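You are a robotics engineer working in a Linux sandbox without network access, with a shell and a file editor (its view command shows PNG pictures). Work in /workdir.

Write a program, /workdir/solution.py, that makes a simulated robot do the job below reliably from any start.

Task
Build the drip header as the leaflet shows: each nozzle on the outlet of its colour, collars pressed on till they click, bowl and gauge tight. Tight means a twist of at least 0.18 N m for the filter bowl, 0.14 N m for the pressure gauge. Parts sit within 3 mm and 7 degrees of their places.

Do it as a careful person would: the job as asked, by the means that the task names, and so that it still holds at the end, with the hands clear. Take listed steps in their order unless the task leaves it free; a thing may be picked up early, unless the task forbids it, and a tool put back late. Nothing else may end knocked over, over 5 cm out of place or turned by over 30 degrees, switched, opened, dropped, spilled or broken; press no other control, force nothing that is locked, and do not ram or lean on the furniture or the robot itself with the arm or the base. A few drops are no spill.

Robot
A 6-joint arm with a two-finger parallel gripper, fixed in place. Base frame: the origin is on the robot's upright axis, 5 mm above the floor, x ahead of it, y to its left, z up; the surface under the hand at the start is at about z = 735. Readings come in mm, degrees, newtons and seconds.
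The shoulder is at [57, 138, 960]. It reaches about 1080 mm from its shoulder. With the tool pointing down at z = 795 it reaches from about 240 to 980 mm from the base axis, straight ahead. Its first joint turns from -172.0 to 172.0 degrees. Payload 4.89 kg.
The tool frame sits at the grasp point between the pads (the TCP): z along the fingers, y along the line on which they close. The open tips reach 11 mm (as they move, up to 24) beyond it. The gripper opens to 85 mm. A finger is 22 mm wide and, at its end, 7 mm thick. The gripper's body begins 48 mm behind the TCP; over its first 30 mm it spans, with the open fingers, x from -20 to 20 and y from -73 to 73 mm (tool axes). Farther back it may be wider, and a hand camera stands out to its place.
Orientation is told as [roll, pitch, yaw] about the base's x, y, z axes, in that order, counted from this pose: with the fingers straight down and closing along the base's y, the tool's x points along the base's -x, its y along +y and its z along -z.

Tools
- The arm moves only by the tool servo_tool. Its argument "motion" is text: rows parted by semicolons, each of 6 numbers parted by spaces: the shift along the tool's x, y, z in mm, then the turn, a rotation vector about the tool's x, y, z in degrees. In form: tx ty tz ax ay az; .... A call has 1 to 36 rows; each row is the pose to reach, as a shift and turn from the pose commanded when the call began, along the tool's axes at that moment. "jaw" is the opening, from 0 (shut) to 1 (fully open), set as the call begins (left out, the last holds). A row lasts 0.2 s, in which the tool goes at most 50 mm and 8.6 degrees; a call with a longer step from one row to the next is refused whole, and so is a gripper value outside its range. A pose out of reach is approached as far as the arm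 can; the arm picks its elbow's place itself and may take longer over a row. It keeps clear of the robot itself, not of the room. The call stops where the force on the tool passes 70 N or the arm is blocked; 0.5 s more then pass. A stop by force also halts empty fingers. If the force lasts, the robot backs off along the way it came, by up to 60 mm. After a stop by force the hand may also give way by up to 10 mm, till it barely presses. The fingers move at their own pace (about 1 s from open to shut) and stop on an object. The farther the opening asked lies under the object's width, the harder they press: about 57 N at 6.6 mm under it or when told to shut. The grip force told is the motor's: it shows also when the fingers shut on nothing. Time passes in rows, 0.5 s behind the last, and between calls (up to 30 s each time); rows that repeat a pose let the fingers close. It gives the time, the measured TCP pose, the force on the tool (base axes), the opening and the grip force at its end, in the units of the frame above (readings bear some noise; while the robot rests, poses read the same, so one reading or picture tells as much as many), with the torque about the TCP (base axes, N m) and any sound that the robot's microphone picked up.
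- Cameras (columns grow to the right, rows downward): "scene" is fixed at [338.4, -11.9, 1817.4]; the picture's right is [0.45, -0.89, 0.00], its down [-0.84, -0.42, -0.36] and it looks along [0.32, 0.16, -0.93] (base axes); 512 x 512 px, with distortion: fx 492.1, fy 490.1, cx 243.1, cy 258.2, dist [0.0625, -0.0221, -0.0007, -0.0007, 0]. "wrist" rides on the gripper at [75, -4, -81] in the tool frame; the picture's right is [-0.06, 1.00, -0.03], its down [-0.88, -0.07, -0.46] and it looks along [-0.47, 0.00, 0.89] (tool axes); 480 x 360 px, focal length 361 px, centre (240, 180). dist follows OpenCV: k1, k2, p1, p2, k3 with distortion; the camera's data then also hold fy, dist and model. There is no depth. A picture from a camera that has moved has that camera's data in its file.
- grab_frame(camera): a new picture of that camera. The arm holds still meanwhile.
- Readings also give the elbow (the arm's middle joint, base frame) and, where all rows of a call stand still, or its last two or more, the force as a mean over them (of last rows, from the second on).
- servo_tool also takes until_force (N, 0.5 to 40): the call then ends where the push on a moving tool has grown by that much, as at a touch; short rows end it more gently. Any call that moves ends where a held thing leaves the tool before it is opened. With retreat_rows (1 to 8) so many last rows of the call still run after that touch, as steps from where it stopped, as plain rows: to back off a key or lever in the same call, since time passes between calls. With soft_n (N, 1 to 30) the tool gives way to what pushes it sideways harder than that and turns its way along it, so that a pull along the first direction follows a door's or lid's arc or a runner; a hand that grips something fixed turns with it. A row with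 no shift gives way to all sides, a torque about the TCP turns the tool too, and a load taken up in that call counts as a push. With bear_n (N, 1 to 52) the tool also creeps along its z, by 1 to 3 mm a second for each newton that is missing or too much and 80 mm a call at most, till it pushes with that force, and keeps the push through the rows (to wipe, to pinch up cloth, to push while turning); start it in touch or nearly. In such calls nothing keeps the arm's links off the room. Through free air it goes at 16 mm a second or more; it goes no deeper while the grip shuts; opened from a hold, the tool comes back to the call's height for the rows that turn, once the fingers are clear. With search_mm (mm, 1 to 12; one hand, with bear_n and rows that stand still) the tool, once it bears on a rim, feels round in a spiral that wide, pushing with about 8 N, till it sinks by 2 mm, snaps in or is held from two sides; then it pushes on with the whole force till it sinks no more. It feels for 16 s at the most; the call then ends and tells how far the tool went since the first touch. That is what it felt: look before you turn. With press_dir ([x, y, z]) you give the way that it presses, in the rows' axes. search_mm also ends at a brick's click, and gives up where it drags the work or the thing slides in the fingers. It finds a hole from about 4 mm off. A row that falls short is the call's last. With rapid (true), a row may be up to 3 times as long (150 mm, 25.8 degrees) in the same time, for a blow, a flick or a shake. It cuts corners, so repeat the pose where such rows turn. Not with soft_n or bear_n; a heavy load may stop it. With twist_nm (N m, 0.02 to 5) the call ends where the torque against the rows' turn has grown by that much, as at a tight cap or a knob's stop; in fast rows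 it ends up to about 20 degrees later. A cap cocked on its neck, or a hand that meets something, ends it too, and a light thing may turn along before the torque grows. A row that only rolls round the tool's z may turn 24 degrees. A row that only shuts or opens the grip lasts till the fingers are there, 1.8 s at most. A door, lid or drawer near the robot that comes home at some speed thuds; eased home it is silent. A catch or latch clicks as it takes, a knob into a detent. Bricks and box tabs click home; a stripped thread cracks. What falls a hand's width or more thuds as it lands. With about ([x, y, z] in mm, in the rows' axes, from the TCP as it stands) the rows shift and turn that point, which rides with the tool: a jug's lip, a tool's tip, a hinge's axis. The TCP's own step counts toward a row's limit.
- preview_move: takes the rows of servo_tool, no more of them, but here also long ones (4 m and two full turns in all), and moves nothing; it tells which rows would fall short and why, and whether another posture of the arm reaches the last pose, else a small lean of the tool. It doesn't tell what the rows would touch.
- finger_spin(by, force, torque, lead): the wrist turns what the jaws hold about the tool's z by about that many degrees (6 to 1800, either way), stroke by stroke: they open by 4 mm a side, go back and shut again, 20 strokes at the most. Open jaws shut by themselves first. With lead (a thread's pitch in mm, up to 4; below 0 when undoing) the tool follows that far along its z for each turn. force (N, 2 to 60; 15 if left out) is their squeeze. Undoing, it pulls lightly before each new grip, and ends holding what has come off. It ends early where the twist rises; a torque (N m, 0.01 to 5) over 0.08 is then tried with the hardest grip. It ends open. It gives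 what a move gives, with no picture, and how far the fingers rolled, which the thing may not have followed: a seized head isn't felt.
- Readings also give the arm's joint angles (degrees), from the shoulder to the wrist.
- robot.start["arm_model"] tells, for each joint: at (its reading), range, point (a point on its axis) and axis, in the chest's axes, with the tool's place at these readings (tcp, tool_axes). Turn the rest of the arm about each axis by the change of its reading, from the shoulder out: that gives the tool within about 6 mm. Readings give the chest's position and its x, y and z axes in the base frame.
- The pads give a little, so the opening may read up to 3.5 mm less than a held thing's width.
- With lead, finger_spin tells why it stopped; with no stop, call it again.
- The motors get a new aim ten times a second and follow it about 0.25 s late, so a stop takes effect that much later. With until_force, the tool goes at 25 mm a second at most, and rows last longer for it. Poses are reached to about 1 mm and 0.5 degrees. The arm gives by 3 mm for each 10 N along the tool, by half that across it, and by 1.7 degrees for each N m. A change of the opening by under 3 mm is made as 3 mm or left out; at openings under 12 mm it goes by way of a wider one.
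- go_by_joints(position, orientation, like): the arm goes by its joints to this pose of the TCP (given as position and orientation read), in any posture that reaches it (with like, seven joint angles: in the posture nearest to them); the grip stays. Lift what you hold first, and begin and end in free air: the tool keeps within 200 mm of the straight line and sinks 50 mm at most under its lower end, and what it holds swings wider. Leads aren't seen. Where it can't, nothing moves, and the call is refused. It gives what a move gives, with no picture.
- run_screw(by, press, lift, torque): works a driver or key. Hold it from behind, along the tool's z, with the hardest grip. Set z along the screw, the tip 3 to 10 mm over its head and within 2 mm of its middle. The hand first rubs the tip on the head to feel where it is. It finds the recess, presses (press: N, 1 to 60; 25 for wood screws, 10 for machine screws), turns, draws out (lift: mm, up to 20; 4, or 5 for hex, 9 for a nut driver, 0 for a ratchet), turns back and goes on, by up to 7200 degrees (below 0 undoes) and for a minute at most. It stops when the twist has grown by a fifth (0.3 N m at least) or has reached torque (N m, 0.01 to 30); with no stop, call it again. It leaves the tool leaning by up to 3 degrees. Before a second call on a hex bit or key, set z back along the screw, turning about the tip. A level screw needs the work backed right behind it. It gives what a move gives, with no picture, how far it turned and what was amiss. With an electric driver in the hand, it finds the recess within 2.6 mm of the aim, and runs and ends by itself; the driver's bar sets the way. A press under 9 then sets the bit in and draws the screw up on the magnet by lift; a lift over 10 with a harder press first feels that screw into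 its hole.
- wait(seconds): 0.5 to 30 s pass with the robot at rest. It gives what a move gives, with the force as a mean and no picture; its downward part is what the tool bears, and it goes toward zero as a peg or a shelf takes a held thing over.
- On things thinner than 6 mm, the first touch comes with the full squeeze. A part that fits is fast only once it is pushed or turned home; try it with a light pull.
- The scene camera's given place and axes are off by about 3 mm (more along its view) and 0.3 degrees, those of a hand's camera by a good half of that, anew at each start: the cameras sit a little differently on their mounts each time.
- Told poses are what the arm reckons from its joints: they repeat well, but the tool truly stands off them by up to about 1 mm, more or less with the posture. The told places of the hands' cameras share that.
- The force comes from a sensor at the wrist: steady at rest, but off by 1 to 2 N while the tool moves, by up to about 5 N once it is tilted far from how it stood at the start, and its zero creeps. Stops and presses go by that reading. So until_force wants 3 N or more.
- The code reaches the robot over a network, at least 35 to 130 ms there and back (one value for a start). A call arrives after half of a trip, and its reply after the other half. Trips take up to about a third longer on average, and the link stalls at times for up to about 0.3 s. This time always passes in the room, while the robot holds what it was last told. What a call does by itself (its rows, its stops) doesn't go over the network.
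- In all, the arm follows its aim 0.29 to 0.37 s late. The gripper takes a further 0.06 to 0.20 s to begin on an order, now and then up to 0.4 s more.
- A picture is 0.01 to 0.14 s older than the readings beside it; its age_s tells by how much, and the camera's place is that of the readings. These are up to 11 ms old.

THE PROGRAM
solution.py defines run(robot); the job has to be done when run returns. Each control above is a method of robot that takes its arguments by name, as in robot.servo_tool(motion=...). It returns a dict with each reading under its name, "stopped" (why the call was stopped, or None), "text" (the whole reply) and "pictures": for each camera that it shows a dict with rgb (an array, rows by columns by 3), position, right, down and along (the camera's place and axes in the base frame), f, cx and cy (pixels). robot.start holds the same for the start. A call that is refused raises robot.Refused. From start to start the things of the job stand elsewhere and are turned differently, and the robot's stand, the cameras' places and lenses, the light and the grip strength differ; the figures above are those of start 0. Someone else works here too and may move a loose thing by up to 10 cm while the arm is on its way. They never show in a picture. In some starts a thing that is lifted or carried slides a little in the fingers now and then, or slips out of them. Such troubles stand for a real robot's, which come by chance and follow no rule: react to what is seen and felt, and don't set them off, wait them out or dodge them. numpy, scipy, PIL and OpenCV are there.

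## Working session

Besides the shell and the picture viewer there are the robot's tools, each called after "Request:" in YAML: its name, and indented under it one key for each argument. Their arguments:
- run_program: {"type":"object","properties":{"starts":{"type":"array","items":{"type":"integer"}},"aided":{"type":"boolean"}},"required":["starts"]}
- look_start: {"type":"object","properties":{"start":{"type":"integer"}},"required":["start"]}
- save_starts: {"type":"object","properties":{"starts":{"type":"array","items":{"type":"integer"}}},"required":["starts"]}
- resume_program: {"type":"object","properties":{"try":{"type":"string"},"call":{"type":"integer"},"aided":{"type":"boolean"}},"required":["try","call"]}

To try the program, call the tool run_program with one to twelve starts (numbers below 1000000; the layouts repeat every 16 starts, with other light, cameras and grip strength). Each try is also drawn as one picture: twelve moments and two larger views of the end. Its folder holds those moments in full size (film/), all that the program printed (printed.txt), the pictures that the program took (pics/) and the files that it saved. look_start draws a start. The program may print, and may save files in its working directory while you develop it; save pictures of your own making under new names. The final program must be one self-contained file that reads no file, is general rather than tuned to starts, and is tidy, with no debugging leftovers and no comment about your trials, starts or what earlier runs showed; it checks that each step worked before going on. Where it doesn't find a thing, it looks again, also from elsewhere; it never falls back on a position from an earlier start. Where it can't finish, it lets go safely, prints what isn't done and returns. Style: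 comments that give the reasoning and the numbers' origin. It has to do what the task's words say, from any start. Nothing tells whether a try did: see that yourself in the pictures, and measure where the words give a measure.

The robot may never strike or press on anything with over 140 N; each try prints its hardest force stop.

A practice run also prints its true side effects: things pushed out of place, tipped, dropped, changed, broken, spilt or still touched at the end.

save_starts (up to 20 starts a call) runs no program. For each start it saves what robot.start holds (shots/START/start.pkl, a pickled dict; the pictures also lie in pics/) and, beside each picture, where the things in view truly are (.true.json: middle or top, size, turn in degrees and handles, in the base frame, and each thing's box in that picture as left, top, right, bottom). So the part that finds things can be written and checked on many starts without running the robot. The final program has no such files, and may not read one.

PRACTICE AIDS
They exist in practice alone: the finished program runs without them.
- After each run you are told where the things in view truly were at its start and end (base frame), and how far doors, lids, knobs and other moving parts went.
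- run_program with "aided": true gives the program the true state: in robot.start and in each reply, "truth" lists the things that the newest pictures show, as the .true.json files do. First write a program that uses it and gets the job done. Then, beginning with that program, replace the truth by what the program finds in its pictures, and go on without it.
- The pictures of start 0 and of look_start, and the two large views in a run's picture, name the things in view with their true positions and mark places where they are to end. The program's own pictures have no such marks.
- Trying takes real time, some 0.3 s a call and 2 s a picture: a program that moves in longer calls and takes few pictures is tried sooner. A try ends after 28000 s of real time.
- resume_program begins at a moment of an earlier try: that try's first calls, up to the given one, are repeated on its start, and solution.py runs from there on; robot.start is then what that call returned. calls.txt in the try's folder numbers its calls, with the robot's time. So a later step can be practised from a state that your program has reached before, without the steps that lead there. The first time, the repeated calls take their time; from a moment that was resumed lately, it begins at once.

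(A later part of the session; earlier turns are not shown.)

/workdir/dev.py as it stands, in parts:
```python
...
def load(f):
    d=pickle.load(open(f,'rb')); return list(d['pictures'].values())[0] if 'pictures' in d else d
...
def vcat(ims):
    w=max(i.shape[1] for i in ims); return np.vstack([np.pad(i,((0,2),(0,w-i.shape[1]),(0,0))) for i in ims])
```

Request:
run_program:
  starts: [0,4,5,6,8,10,11,12,13,14]
  aided: true

```text
start 0: the program ran to its end; ended at 143 s after 106 calls; force stops 0; side effects: none; picture: runs/009_start0/film.png
truly, at the start (base frame, mm): filter cartridge middle [945.0, -11.0, 775.0], turned -12.0 degrees; mesh strainer middle [457.0, 486.0, 759.0], turned 162.0 degrees; red drip nozzle middle [760.0, -196.0, 745.0], turned 122.0 degrees; mesh strainer middle [588.0, 356.0, 759.0], turned 27.0 degrees; yellow drip nozzle middle [699.0, -94.0, 760.0], turned -57.0 degrees; mesh strainer middle [505.0, 314.0, 759.0], turned 107.0 degrees; blue drip nozzle middle [540.0, 421.0, 769.0], turned -2.0 degrees; mesh strainer middle [605.0, 527.0, 743.0], turned -53.0 degrees; green drip nozzle middle [754.0, -168.0, 760.0], turned -126.0 degrees; filter bowl middle [495.0, 374.0, 769.0], turned 1.0 degrees; pressure gauge middle [515.0, 575.0, 750.0], turned -135.0 degrees; locking collar middle [824.0, 84.0, 757.0], turned 140.0 degrees; locking collar middle [933.0, -210.0, 757.0], turned 34.0 degrees; locking collar middle [1014.0, -128.0, 757.0], turned 43.0 degrees; locking collar middle [899.0, -13.0, 757.0], turned 174.0 degrees; drip header pipe middle [674.0, 135.0, 788.0], turned -55.0 degrees
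truly, at the end (base frame, mm): filter cartridge middle [945.0, -11.0, 775.0], turned -12.0 degrees; mesh strainer middle [457.0, 486.0, 759.0], turned 162.0 degrees; red drip nozzle middle [760.0, -196.0, 745.0], turned 122.0 degrees; mesh strainer middle [588.0, 356.0, 759.0], turned 27.0 degrees; yellow drip nozzle middle [699.0, -94.0, 760.0], turned -57.0 degrees; mesh strainer middle [505.0, 314.0, 759.0], turned 107.0 degrees; blue drip nozzle middle [540.0, 421.0, 769.0], turned -2.0 degrees; mesh strainer middle [605.0, 527.0, 743.0], turned -53.0 degrees; green drip nozzle middle [754.0, -168.0, 760.0], turned -126.0 degrees; filter bowl middle [495.0, 374.0, 769.0], turned 1.0 degrees; pressure gauge middle [515.0, 575.0, 750.0], turned -135.0 degrees; locking collar middle [824.0, 84.0, 757.0], turned 140.0 degrees; locking collar middle [933.0, -210.0, 757.0], turned 34.0 degrees; locking collar middle [1014.0, -128.0, 757.0], turned 43.0 degrees; locking collar middle [899.0, -13.0, 757.0], turned 174.0 degrees; drip header pipe middle [674.0, 135.0, 788.0], turned -55.0 degrees

start 4: the program ran to its end; ended at 147 s after 106 calls; force stops 0; side effects: none; picture: runs/009_start4/film.png
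truly, at the start (base frame, mm): filter cartridge middle [315.0, 376.0, 745.0], turned -40.0 degrees; mesh strainer middle [356.0, 600.0, 756.0], turned -68.0 degrees; red drip nozzle middle [716.0, 60.0, 756.0], turned 123.0 degrees; mesh strainer middle [290.0, 532.0, 756.0], turned -7.0 degrees; yellow drip nozzle middle [682.0, 21.0, 756.0], turned 47.0 degrees; mesh strainer middle [422.0, 419.0, 756.0], turned 149.0 degrees; blue drip nozzle middle [896.0, 82.0, 765.0], turned -158.0 degrees; mesh strainer middle [617.0, 344.0, 756.0], turned -4.0 degrees; green drip nozzle middle [1004.0, 143.0, 765.0], turned 11.0 degrees; filter bowl middle [332.0, 469.0, 766.0], turned 54.0 degrees; pressure gauge middle [493.0, 558.0, 753.0], turned 142.0 degrees; locking collar middle [809.0, 288.0, 753.0], turned 174.0 degrees; locking collar middle [947.0, 113.0, 753.0], turned 10.0 degrees; locking collar middle [913.0, 243.0, 750.0], turned -68.0 degrees; locking collar middle [992.0, 25.0, 748.0], turned -144.0 degrees
truly, at the end (base frame, mm): filter cartridge middle [315.0, 376.0, 745.0], turned -40.0 degrees; mesh strainer middle [356.0, 600.0, 756.0], turned -68.0 degrees; red drip nozzle middle [716.0, 60.0, 756.0], turned 123.0 degrees; mesh strainer middle [290.0, 532.0, 756.0], turned -7.0 degrees; yellow drip nozzle middle [682.0, 21.0, 756.0], turned 47.0 degrees; mesh strainer middle [422.0, 419.0, 756.0], turned 149.0 degrees; blue drip nozzle middle [896.0, 82.0, 765.0], turned -158.0 degrees; mesh strainer middle [617.0, 344.0, 756.0], turned -4.0 degrees; green drip nozzle middle [1004.0, 143.0, 765.0], turned 11.0 degrees; filter bowl middle [332.0, 469.0, 766.0], turned 54.0 degrees; pressure gauge middle [493.0, 558.0, 753.0], turned 142.0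 degrees; locking collar middle [809.0, 288.0, 753.0], turned 174.0 degrees; locking collar middle [947.0, 113.0, 753.0], turned 10.0 degrees; locking collar middle [913.0, 243.0, 750.0], turned -68.0 degrees; locking collar middle [992.0, 25.0, 748.0], turned -144.0 degrees
truly, parts that move: jar sealer pump slides from 0 (shut) to 37 (open) mm: -0 at the start, -0 to -0 on the way, -0 at the end

start 5: the program ran to its end; ended at 157 s after 106 calls; force stops 0; side effects: none; picture: runs/009_start5/film.png
truly, at the start (base frame, mm): filter cartridge middle [329.0, 466.0, 774.0], turned 119.0 degrees; mesh strainer middle [292.0, 559.0, 759.0], turned 24.0 degrees; red drip nozzle middle [603.0, 51.0, 759.0], turned 128.0 degrees; mesh strainer middle [248.0, 563.0, 750.0], turned 109.0 degrees; yellow drip nozzle middle [644.0, 82.0, 759.0], turned -59.0 degrees; mesh strainer middle [417.0, 651.0, 750.0], turned -135.0 degrees; blue drip nozzle middle [817.0, 87.0, 768.0], turned -59.0 degrees; mesh strainer middle [366.0, 400.0, 750.0], turned 138.0 degrees; green drip nozzle middle [860.0, -47.0, 768.0], turned 119.0 degrees; filter bowl middle [463.0, 622.0, 765.0], turned 54.0 degrees; pressure gauge middle [504.0, 483.0, 758.0], turned 111.0 degrees; locking collar middle [792.0, 207.0, 756.0], turned 163.0 degrees; locking collar middle [980.0, 71.0, 756.0], turned 166.0 degrees; locking collar middle [905.0, 142.0, 756.0], turned -11.0 degrees; locking collar middle [917.0, 12.0, 756.0], turned 134.0 degrees; drip header pipe middle [590.0, 273.0, 788.0], turned -43.0 degrees
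truly, at the end (base frame, mm): filter cartridge middle [329.0, 466.0, 774.0], turned 119.0 degrees; mesh strainer middle [292.0, 559.0, 759.0], turned 24.0 degrees; red drip nozzle middle [603.0, 51.0, 759.0], turned 128.0 degrees; mesh strainer middle [248.0, 563.0, 750.0], turned 109.0 degrees; yellow drip nozzle middle [644.0, 82.0, 759.0], turned -59.0 degrees; mesh strainer middle [417.0, 651.0, 750.0], turned -135.0 degrees; blue drip nozzle middle [817.0, 87.0, 768.0], turned -59.0 degrees; mesh strainer middle [366.0, 400.0, 750.0], turned 138.0 degrees; green drip nozzle middle [860.0, -47.0, 768.0], turned 119.0 degrees; filter bowl middle [463.0, 622.0, 765.0], turned 54.0 degrees; pressure gauge middle [504.0, 483.0, 758.0], turned 111.0 degrees; locking collar middle [792.0, 207.0, 756.0], turned 163.0 degrees; locking collar middle [980.0, 71.0, 756.0], turned 166.0 degrees; locking collar middle [905.0, 142.0, 756.0], turned -11.0 degrees; locking collar middle [917.0, 12.0, 756.0], turned 134.0 degrees; drip header leaflet middle [900.0, 440.0, 867.0], turned -48.0 degrees

start 6: the program ran to its end; ended at 151 s after 106 calls; force stops 0; side effects: none; picture: runs/009_start6/film.png
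truly, at the start (base frame, mm): filter cartridge middle [935.0, 142.0, 778.0], turned -115.0 degrees; mesh strainer middle [491.0, 546.0, 763.0], turned -163.0 degrees; red drip nozzle middle [856.0, 154.0, 772.0], turned 143.0 degrees; mesh strainer middle [262.0, 637.0, 763.0], turned -33.0 degrees; yellow drip nozzle middle [292.0, 555.0, 772.0], turned 145.0 degrees; mesh strainer middle [436.0, 583.0, 763.0], turned -90.0 degrees; blue drip nozzle middle [864.0, 194.0, 772.0], turned -119.0 degrees; mesh strainer middle [291.0, 622.0, 763.0], turned -148.0 degrees; green drip nozzle middle [636.0, 162.0, 763.0], turned -165.0 degrees; filter bowl middle [356.0, 496.0, 768.0], turned -64.0 degrees; pressure gauge middle [358.0, 724.0, 763.0], turned 117.0 degrees; locking collar middle [644.0, 496.0, 761.0], turned 97.0 degrees; locking collar middle [906.0, 251.0, 761.0], turned -123.0 degrees; locking collar middle [992.0, 211.0, 761.0], turned 167.0 degrees; locking collar middle [882.0, 344.0, 761.0], turned 48.0 degrees
truly, at the end (base frame, mm): filter cartridge middle [935.0, 142.0, 778.0], turned -115.0 degrees; mesh strainer middle [491.0, 546.0, 763.0], turned -163.0 degrees; red drip nozzle middle [856.0, 154.0, 772.0], turned 143.0 degrees; mesh strainer middle [262.0, 637.0, 763.0], turned -33.0 degrees; yellow drip nozzle middle [292.0, 555.0, 772.0], turned 145.0 degrees; mesh strainer middle [436.0, 583.0, 763.0], turned -90.0 degrees; blue drip nozzle middle [864.0, 194.0, 772.0], turned -119.0 degrees; mesh strainer middle [291.0, 622.0, 763.0], turned -148.0 degrees; green drip nozzle middle [636.0, 162.0, 763.0], turned -165.0 degrees; filter bowl middle [356.0, 496.0, 768.0], turned -64.0 degrees; pressure gauge middle [358.0, 724.0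, 763.0], turned 117.0 degrees; locking collar middle [644.0, 496.0, 761.0], turned 97.0 degrees; locking collar middle [906.0, 251.0, 761.0], turned -123.0 degrees; locking collar middle [992.0, 211.0, 761.0], turned 167.0 degrees; locking collar middle [882.0, 344.0, 761.0], turned 48.0 degrees; drip header board middle [627.0, 419.0, 744.0], turned -37.0 degrees

start 8: the program ran to its end; ended at 150 s after 106 calls; force stops 0; side effects: none; picture: runs/009_start8/film.png
truly, at the start (base frame, mm): filter cartridge middle [655.0, 164.0, 782.0], turned 78.0 degrees; mesh strainer middle [363.0, 645.0, 767.0], turned -89.0 degrees; red drip nozzle middle [573.0, 147.0, 776.0], turned 33.0 degrees; mesh strainer middle [350.0, 726.0, 752.0], turned 138.0 degrees; yellow drip nozzle middle [438.0, 479.0, 776.0], turned -55.0 degrees; mesh strainer middle [234.0, 488.0, 752.0], turned 141.0 degrees; blue drip nozzle middle [889.0, 91.0, 754.0], turned 47.0 degrees; mesh strainer middle [166.0, 659.0, 767.0], turned -167.0 degrees; green drip nozzle middle [690.0, 105.0, 776.0], turned 148.0 degrees; filter bowl middle [273.0, 611.0, 777.0], turned -135.0 degrees; pressure gauge middle [366.0, 579.0, 767.0], turned -11.0 degrees; locking collar middle [646.0, 340.0, 765.0], turned -78.0 degrees; locking collar middle [773.0, 138.0, 765.0], turned -128.0 degrees; locking collar middle [774.0, 37.0, 761.0], turned -112.0 degrees; locking collar middle [710.0, 298.0, 762.0], turned 117.0 degrees; drip header pipe middle [443.0, 362.0, 794.0], turned -48.0 degrees
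truly, at the end (base frame, mm): filter cartridge middle [655.0, 164.0, 782.0], turned 78.0 degrees; mesh strainer middle [363.0, 645.0, 767.0], turned -89.0 degrees; red drip nozzle middle [573.0, 147.0, 776.0], turned 33.0 degrees; mesh strainer middle [350.0, 726.0, 752.0], turned 138.0 degrees; yellow drip nozzle middle [438.0, 479.0, 776.0], turned -55.0 degrees; mesh strainer middle [234.0, 488.0, 752.0], turned 141.0 degrees; blue drip nozzle middle [889.0, 91.0, 754.0], turned 47.0 degrees; mesh strainer middle [166.0, 659.0, 767.0], turned -167.0 degrees; green drip nozzle middle [690.0, 105.0, 776.0], turned 148.0 degrees; filter bowl middle [273.0, 611.0, 777.0], turned -135.0 degrees; pressure gauge middle [366.0, 579.0, 767.0], turned -11.0 degrees; locking collar middle [646.0, 340.0, 765.0], turned -78.0 degrees; locking collar middle [773.0, 138.0, 765.0], turned -128.0 degrees; locking collar middle [774.0, 37.0, 761.0], turned -112.0 degrees; locking collar middle [710.0, 298.0, 762.0], turned 117.0 degrees

start 10: the program ran to its end; ended at 152 s after 106 calls; force stops 0; side effects: none; picture: runs/009_start10/film.png
truly, at the start (base frame, mm): filter cartridge middle [835.0, -4.0, 776.0], turned -62.0 degrees; mesh strainer middle [495.0, 412.0, 761.0], turned 123.0 degrees; red drip nozzle middle [470.0, 335.0, 770.0], turned -92.0 degrees; mesh strainer middle [435.0, 382.0, 761.0], turned 44.0 degrees; yellow drip nozzle middle [692.0, -188.0, 761.0], turned 147.0 degrees; mesh strainer middle [581.0, 456.0, 746.0], turned -43.0 degrees; blue drip nozzle middle [898.0, -76.0, 770.0], turned 13.0 degrees; mesh strainer middle [501.0, 508.0, 761.0], turned 169.0 degrees; green drip nozzle middle [831.0, -152.0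, 770.0], turned 145.0 degrees; filter bowl middle [483.0, 459.0, 785.0], turned 66.0 degrees; pressure gauge middle [317.0, 440.0, 752.0], turned -161.0 degrees; locking collar middle [714.0, 181.0, 759.0], turned 154.0 degrees; locking collar middle [949.0, -220.0, 750.0], turned 120.0 degrees; locking collar middle [928.0, 0.0, 759.0], turned -171.0 degrees; locking collar middle [1002.0, -38.0, 755.0], turned 93.0 degrees
truly, at the end (base frame, mm): filter cartridge middle [835.0, -4.0, 776.0], turned -62.0 degrees; mesh strainer middle [495.0, 412.0, 761.0], turned 123.0 degrees; red drip nozzle middle [470.0, 335.0, 770.0], turned -92.0 degrees; mesh strainer middle [435.0, 382.0, 761.0], turned 44.0 degrees; mesh strainer middle [581.0, 456.0, 746.0], turned -43.0 degrees; blue drip nozzle middle [898.0, -76.0, 770.0], turned 13.0 degrees; mesh strainer middle [501.0, 508.0, 761.0], turned 169.0 degrees; green drip nozzle middle [831.0, -152.0, 770.0], turned 145.0 degrees; filter bowl middle [483.0, 459.0, 785.0], turned 66.0 degrees; pressure gauge middle [317.0, 440.0, 752.0], turned -161.0 degrees; locking collar middle [714.0, 181.0, 759.0], turned 154.0 degrees; locking collar middle [949.0, -220.0, 750.0], turned 120.0 degrees; locking collar middle [928.0, 0.0, 759.0], turned -171.0 degrees; locking collar middle [1002.0, -38.0, 755.0], turned 93.0 degrees

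start 11: the program ran to its end; ended at 143 s after 106 calls; force stops 0; side effects: none; picture: runs/009_start11/film.png
truly, at the start (base frame, mm): filter cartridge middle [811.0, -207.0, 775.0], turned -106.0 degrees; mesh strainer middle [560.0, 474.0, 759.0], turned 120.0 degrees; red drip nozzle middle [722.0, -186.0, 760.0], turned -15.0 degrees; mesh strainer middle [515.0, 545.0, 759.0], turned -21.0 degrees; yellow drip nozzle middle [866.0, -121.0, 769.0], turned 142.0 degrees; mesh strainer middle [612.0, 498.0, 743.0], turned -57.0 degrees; blue drip nozzle middle [518.0, 441.0, 769.0], turned -51.0 degrees; mesh strainer middle [574.0, 364.0, 759.0], turned -171.0 degrees; green drip nozzle middle [689.0, -90.0, 760.0], turned -52.0 degrees; filter bowl middle [422.0, 521.0, 764.0], turned -170.0 degrees; pressure gauge middle [639.0, 293.0, 758.0], turned -168.0 degrees; locking collar middle [790.0, 88.0, 756.0], turned -29.0 degrees; locking collar middle [927.0, -44.0, 756.0], turned 38.0 degrees; locking collar middle [985.0, -162.0, 756.0], turned -83.0 degrees; locking collar middle [850.0, -271.0, 753.0], turned 140.0 degrees; drip header pipe middle [645.0, 132.0, 789.0], turned -57.0 degrees
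truly, at the end (base frame, mm): filter cartridge middle [811.0, -207.0, 775.0], turned -106.0 degrees; mesh strainer middle [560.0, 474.0, 759.0], turned 120.0 degrees; red drip nozzle middle [722.0, -186.0, 760.0], turned -15.0 degrees; mesh strainer middle [515.0, 545.0, 759.0], turned -21.0 degrees; yellow drip nozzle middle [866.0, -121.0, 769.0], turned 142.0 degrees; mesh strainer middle [612.0, 498.0, 743.0], turned -57.0 degrees; blue drip nozzle middle [518.0, 441.0, 769.0], turned -51.0 degrees; mesh strainer middle [574.0, 364.0, 759.0], turned -171.0 degrees; filter bowl middle [422.0, 521.0, 764.0], turned -170.0 degrees; pressure gauge middle [639.0, 293.0, 758.0], turned -168.0 degrees; locking collar middle [927.0, -44.0, 756.0], turned 38.0 degrees; locking collar middle [985.0, -162.0, 756.0], turned -83.0 degrees; locking collar middle [850.0, -271.0, 753.0], turned 140.0 degrees

start 12: the program ran to its end; ended at 142 s after 106 calls; force stops 0; side effects: none; picture: runs/009_start12/film.png
truly, at the start (base frame, mm): filter cartridge middle [219.0, 539.0, 774.0], turned 78.0 degrees; mesh strainer middle [180.0, 469.0, 758.0], turned -85.0 degrees; red drip nozzle middle [638.0, -43.0, 768.0], turned 168.0 degrees; mesh strainer middle [295.0, 626.0, 758.0], turned 60.0 degrees; yellow drip nozzle middle [752.0, -76.0, 768.0], turned 24.0 degrees; mesh strainer middle [302.0, 540.0, 767.0], turned 31.0 degrees; blue drip nozzle middle [1000.0, 46.0, 768.0], turned -45.0 degrees; mesh strainer middle [412.0, 408.0, 767.0], turned -55.0 degrees; green drip nozzle middle [639.0, 40.0, 768.0], turned -39.0 degrees; filter bowl middle [264.0, 424.0, 775.0], turned -67.0 degrees; pressure gauge middle [457.0, 513.0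, 761.0], turned 70.0 degrees; locking collar middle [620.0, 312.0, 765.0], turned -8.0 degrees; locking collar middle [857.0, 138.0, 765.0], turned -146.0 degrees; locking collar middle [779.0, 131.0, 765.0], turned -157.0 degrees; locking collar middle [944.0, -16.0, 756.0], turned 44.0 degrees; drip header pipe middle [558.0, 237.0, 795.0], turned -39.0 degrees
truly, at the end (base frame, mm): filter cartridge middle [219.0, 539.0, 774.0], turned 78.0 degrees; mesh strainer middle [180.0, 469.0, 758.0], turned -85.0 degrees; mesh strainer middle [295.0, 626.0, 758.0], turned 60.0 degrees; mesh strainer middle [302.0, 540.0, 767.0], turned 31.0 degrees; blue drip nozzle middle [1000.0, 46.0, 768.0], turned -45.0 degrees; mesh strainer middle [412.0, 408.0, 767.0], turned -55.0 degrees; green drip nozzle middle [639.0, 40.0, 768.0], turned -39.0 degrees; filter bowl middle [264.0, 424.0, 775.0], turned -67.0 degrees; pressure gauge middle [457.0, 513.0, 761.0], turned 70.0 degrees; locking collar middle [620.0, 312.0, 765.0], turned -8.0 degrees; locking collar middle [857.0, 138.0, 765.0], turned -146.0 degrees; locking collar middle [779.0, 131.0, 765.0], turned -157.0 degrees; locking collar middle [944.0, -16.0, 756.0], turned 44.0 degrees

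start 13: the program ran to its end; ended at 146 s after 106 calls; force stops 0; side effects: none; picture: runs/009_start13/film.png
truly, at the start (base frame, mm): filter cartridge middle [422.0, 690.0, 775.0], turned -72.0 degrees; mesh strainer middle [366.0, 553.0, 761.0], turned -13.0 degrees; red drip nozzle middle [841.0, 215.0, 769.0], turned -77.0 degrees; mesh strainer middle [248.0, 614.0, 761.0], turned -119.0 degrees; yellow drip nozzle middle [800.0, 216.0, 769.0], turned 34.0 degrees; mesh strainer middle [481.0, 645.0, 761.0], turned 75.0 degrees; blue drip nozzle middle [963.0, 332.0, 747.0], turned -33.0 degrees; mesh strainer middle [363.0, 503.0, 761.0], turned -8.0 degrees; green drip nozzle middle [758.0, 179.0, 769.0], turned 45.0 degrees; filter bowl middle [325.0, 680.0, 770.0], turned 171.0 degrees; pressure gauge middle [288.0, 608.0, 760.0], turned 94.0 degrees; locking collar middle [675.0, 433.0, 758.0], turned -146.0 degrees; locking collar middle [855.0, 80.0, 754.0], turned -154.0 degrees; locking collar middle [998.0, 219.0, 758.0], turned 19.0 degrees; locking collar middle [925.0, 99.0, 758.0], turned 175.0 degrees; canning lid middle [109.0, 903.0, 951.0], turned 15.0 degrees
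truly, at the end (base frame, mm): filter cartridge middle [422.0, 690.0, 775.0], turned -72.0 degrees; mesh strainer middle [366.0, 553.0, 761.0], turned -13.0 degrees; red drip nozzle middle [841.0, 215.0, 769.0], turned -77.0 degrees; mesh strainer middle [248.0, 614.0, 761.0], turned -119.0 degrees; yellow drip nozzle middle [800.0, 216.0, 769.0], turned 34.0 degrees; mesh strainer middle [481.0, 645.0, 761.0], turned 75.0 degrees; blue drip nozzle middle [963.0, 332.0, 747.0], turned -33.0 degrees; mesh strainer middle [363.0, 503.0, 761.0], turned -8.0 degrees; green drip nozzle middle [758.0, 179.0, 769.0], turned 45.0 degrees; filter bowl middle [325.0, 680.0, 770.0], turned 171.0 degrees; pressure gauge middle [288.0, 608.0, 760.0], turned 94.0 degrees; locking collar middle [675.0, 433.0, 758.0], turned -146.0 degrees; locking collar middle [855.0, 80.0, 754.0], turned -154.0 degrees; locking collar middle [998.0, 219.0, 758.0], turned 19.0 degrees; locking collar middle [925.0, 99.0, 758.0], turned 175.0 degrees

start 14: the program ran to its end; ended at 145 s after 106 calls; force stops 0; side effects: none; picture: runs/009_start14/film.png
truly, at the start (base frame, mm): filter cartridge middle [188.0, 460.0, 771.0], turned -26.0 degrees; mesh strainer middle [423.0, 517.0, 763.0], turned -173.0 degrees; red drip nozzle middle [825.0, 134.0, 773.0], turned -36.0 degrees; mesh strainer middle [548.0, 388.0, 763.0], turned -86.0 degrees; yellow drip nozzle middle [785.0, 18.0, 764.0], turned 168.0 degrees; mesh strainer middle [304.0, 413.0, 763.0], turned 121.0 degrees; blue drip nozzle middle [852.0, -8.0, 764.0], turned -118.0 degrees; mesh strainer middle [449.0, 463.0, 763.0], turned -129.0 degrees; green drip nozzle middle [778.0, 157.0,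 773.0], turned 95.0 degrees; filter bowl middle [325.0, 591.0, 772.0], turned 57.0 degrees; pressure gauge middle [223.0, 499.0, 763.0], turned 32.0 degrees; locking collar middle [660.0, 416.0, 756.0], turned 40.0 degrees; locking collar middle [979.0, 168.0, 761.0], turned 69.0 degrees; locking collar middle [815.0, 276.0, 761.0], turned -7.0 degrees; locking collar middle [913.0, 46.0, 761.0], turned -27.0 degrees; drip header pipe middle [569.0, 287.0, 793.0], turned -33.0 degrees
truly, at the end (base frame, mm): filter cartridge middle [188.0, 460.0, 771.0], turned -26.0 degrees; mesh strainer middle [423.0, 517.0, 763.0], turned -173.0 degrees; red drip nozzle middle [825.0, 134.0, 773.0], turned -36.0 degrees; yellow drip nozzle middle [785.0, 18.0, 764.0], turned 168.0 degrees; mesh strainer middle [304.0, 413.0, 763.0], turned 121.0 degrees; blue drip nozzle middle [852.0, -8.0, 764.0], turned -118.0 degrees; mesh strainer middle [449.0, 463.0, 763.0], turned -129.0 degrees; green drip nozzle middle [778.0, 157.0, 773.0], turned 95.0 degrees; filter bowl middle [325.0, 591.0, 772.0], turned 57.0 degrees; pressure gauge middle [223.0, 499.0, 763.0], turned 32.0 degrees; locking collar middle [979.0, 168.0, 761.0], turned 69.0 degrees; locking collar middle [913.0, 46.0, 761.0], turned -27.0 degrees; drip header pipe middle [569.0, 287.0, 793.0], turned -33.0 degrees; drip header board middle [598.0, 325.0, 743.0], turned -33.0 degrees
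```

```bash
cd /workdir; ls -d runs/009*; du -sh runs; df -h . | tail -1
```

```text
runs/009_start0
runs/009_start10
runs/009_start11
runs/009_start12
runs/009_start13
runs/009_start14
runs/009_start4
runs/009_start5
runs/009_start6
runs/009_start8
557M	runs
/dev/vda        252G  2.0G   80G   3% /
```

```bash
cd /workdir; mkdir -p data; for i in 0 4 5 6 8 10 11 12 13 14; do cp runs/009_start$i/rec.pkl data/$i.pkl; done; cp runs/008_start2/rec.pkl data/2.pkl; python3 - <<'E'
from dev import *
rows=[]
for i in (0,2,4,5,6,8,10,11,12,13,14):
    rec,tr=pickle.load(open(f'data/{i}.pkl','rb'))
    cl=[r for r in rec if r['name'].startswith('close')][::2]
    cl.sort(key=lambda r:r['name'].split()[-1])
    ims=[]
    for r in cl:
        w=85 if 'bowl' in r['name'] else 52
        ims.append(cv2.resize(r['pictures']['wrist']['rgb'][180-w:180+w,240-w:240+w][::-1,::-1,::-1],(124,124),interpolation=cv2.INTER_CUBIC))
    rows.append(np.hstack(ims))
cv2.imwrite('v/a.png',vcat(rows))
E
```

```text
(no output)
```

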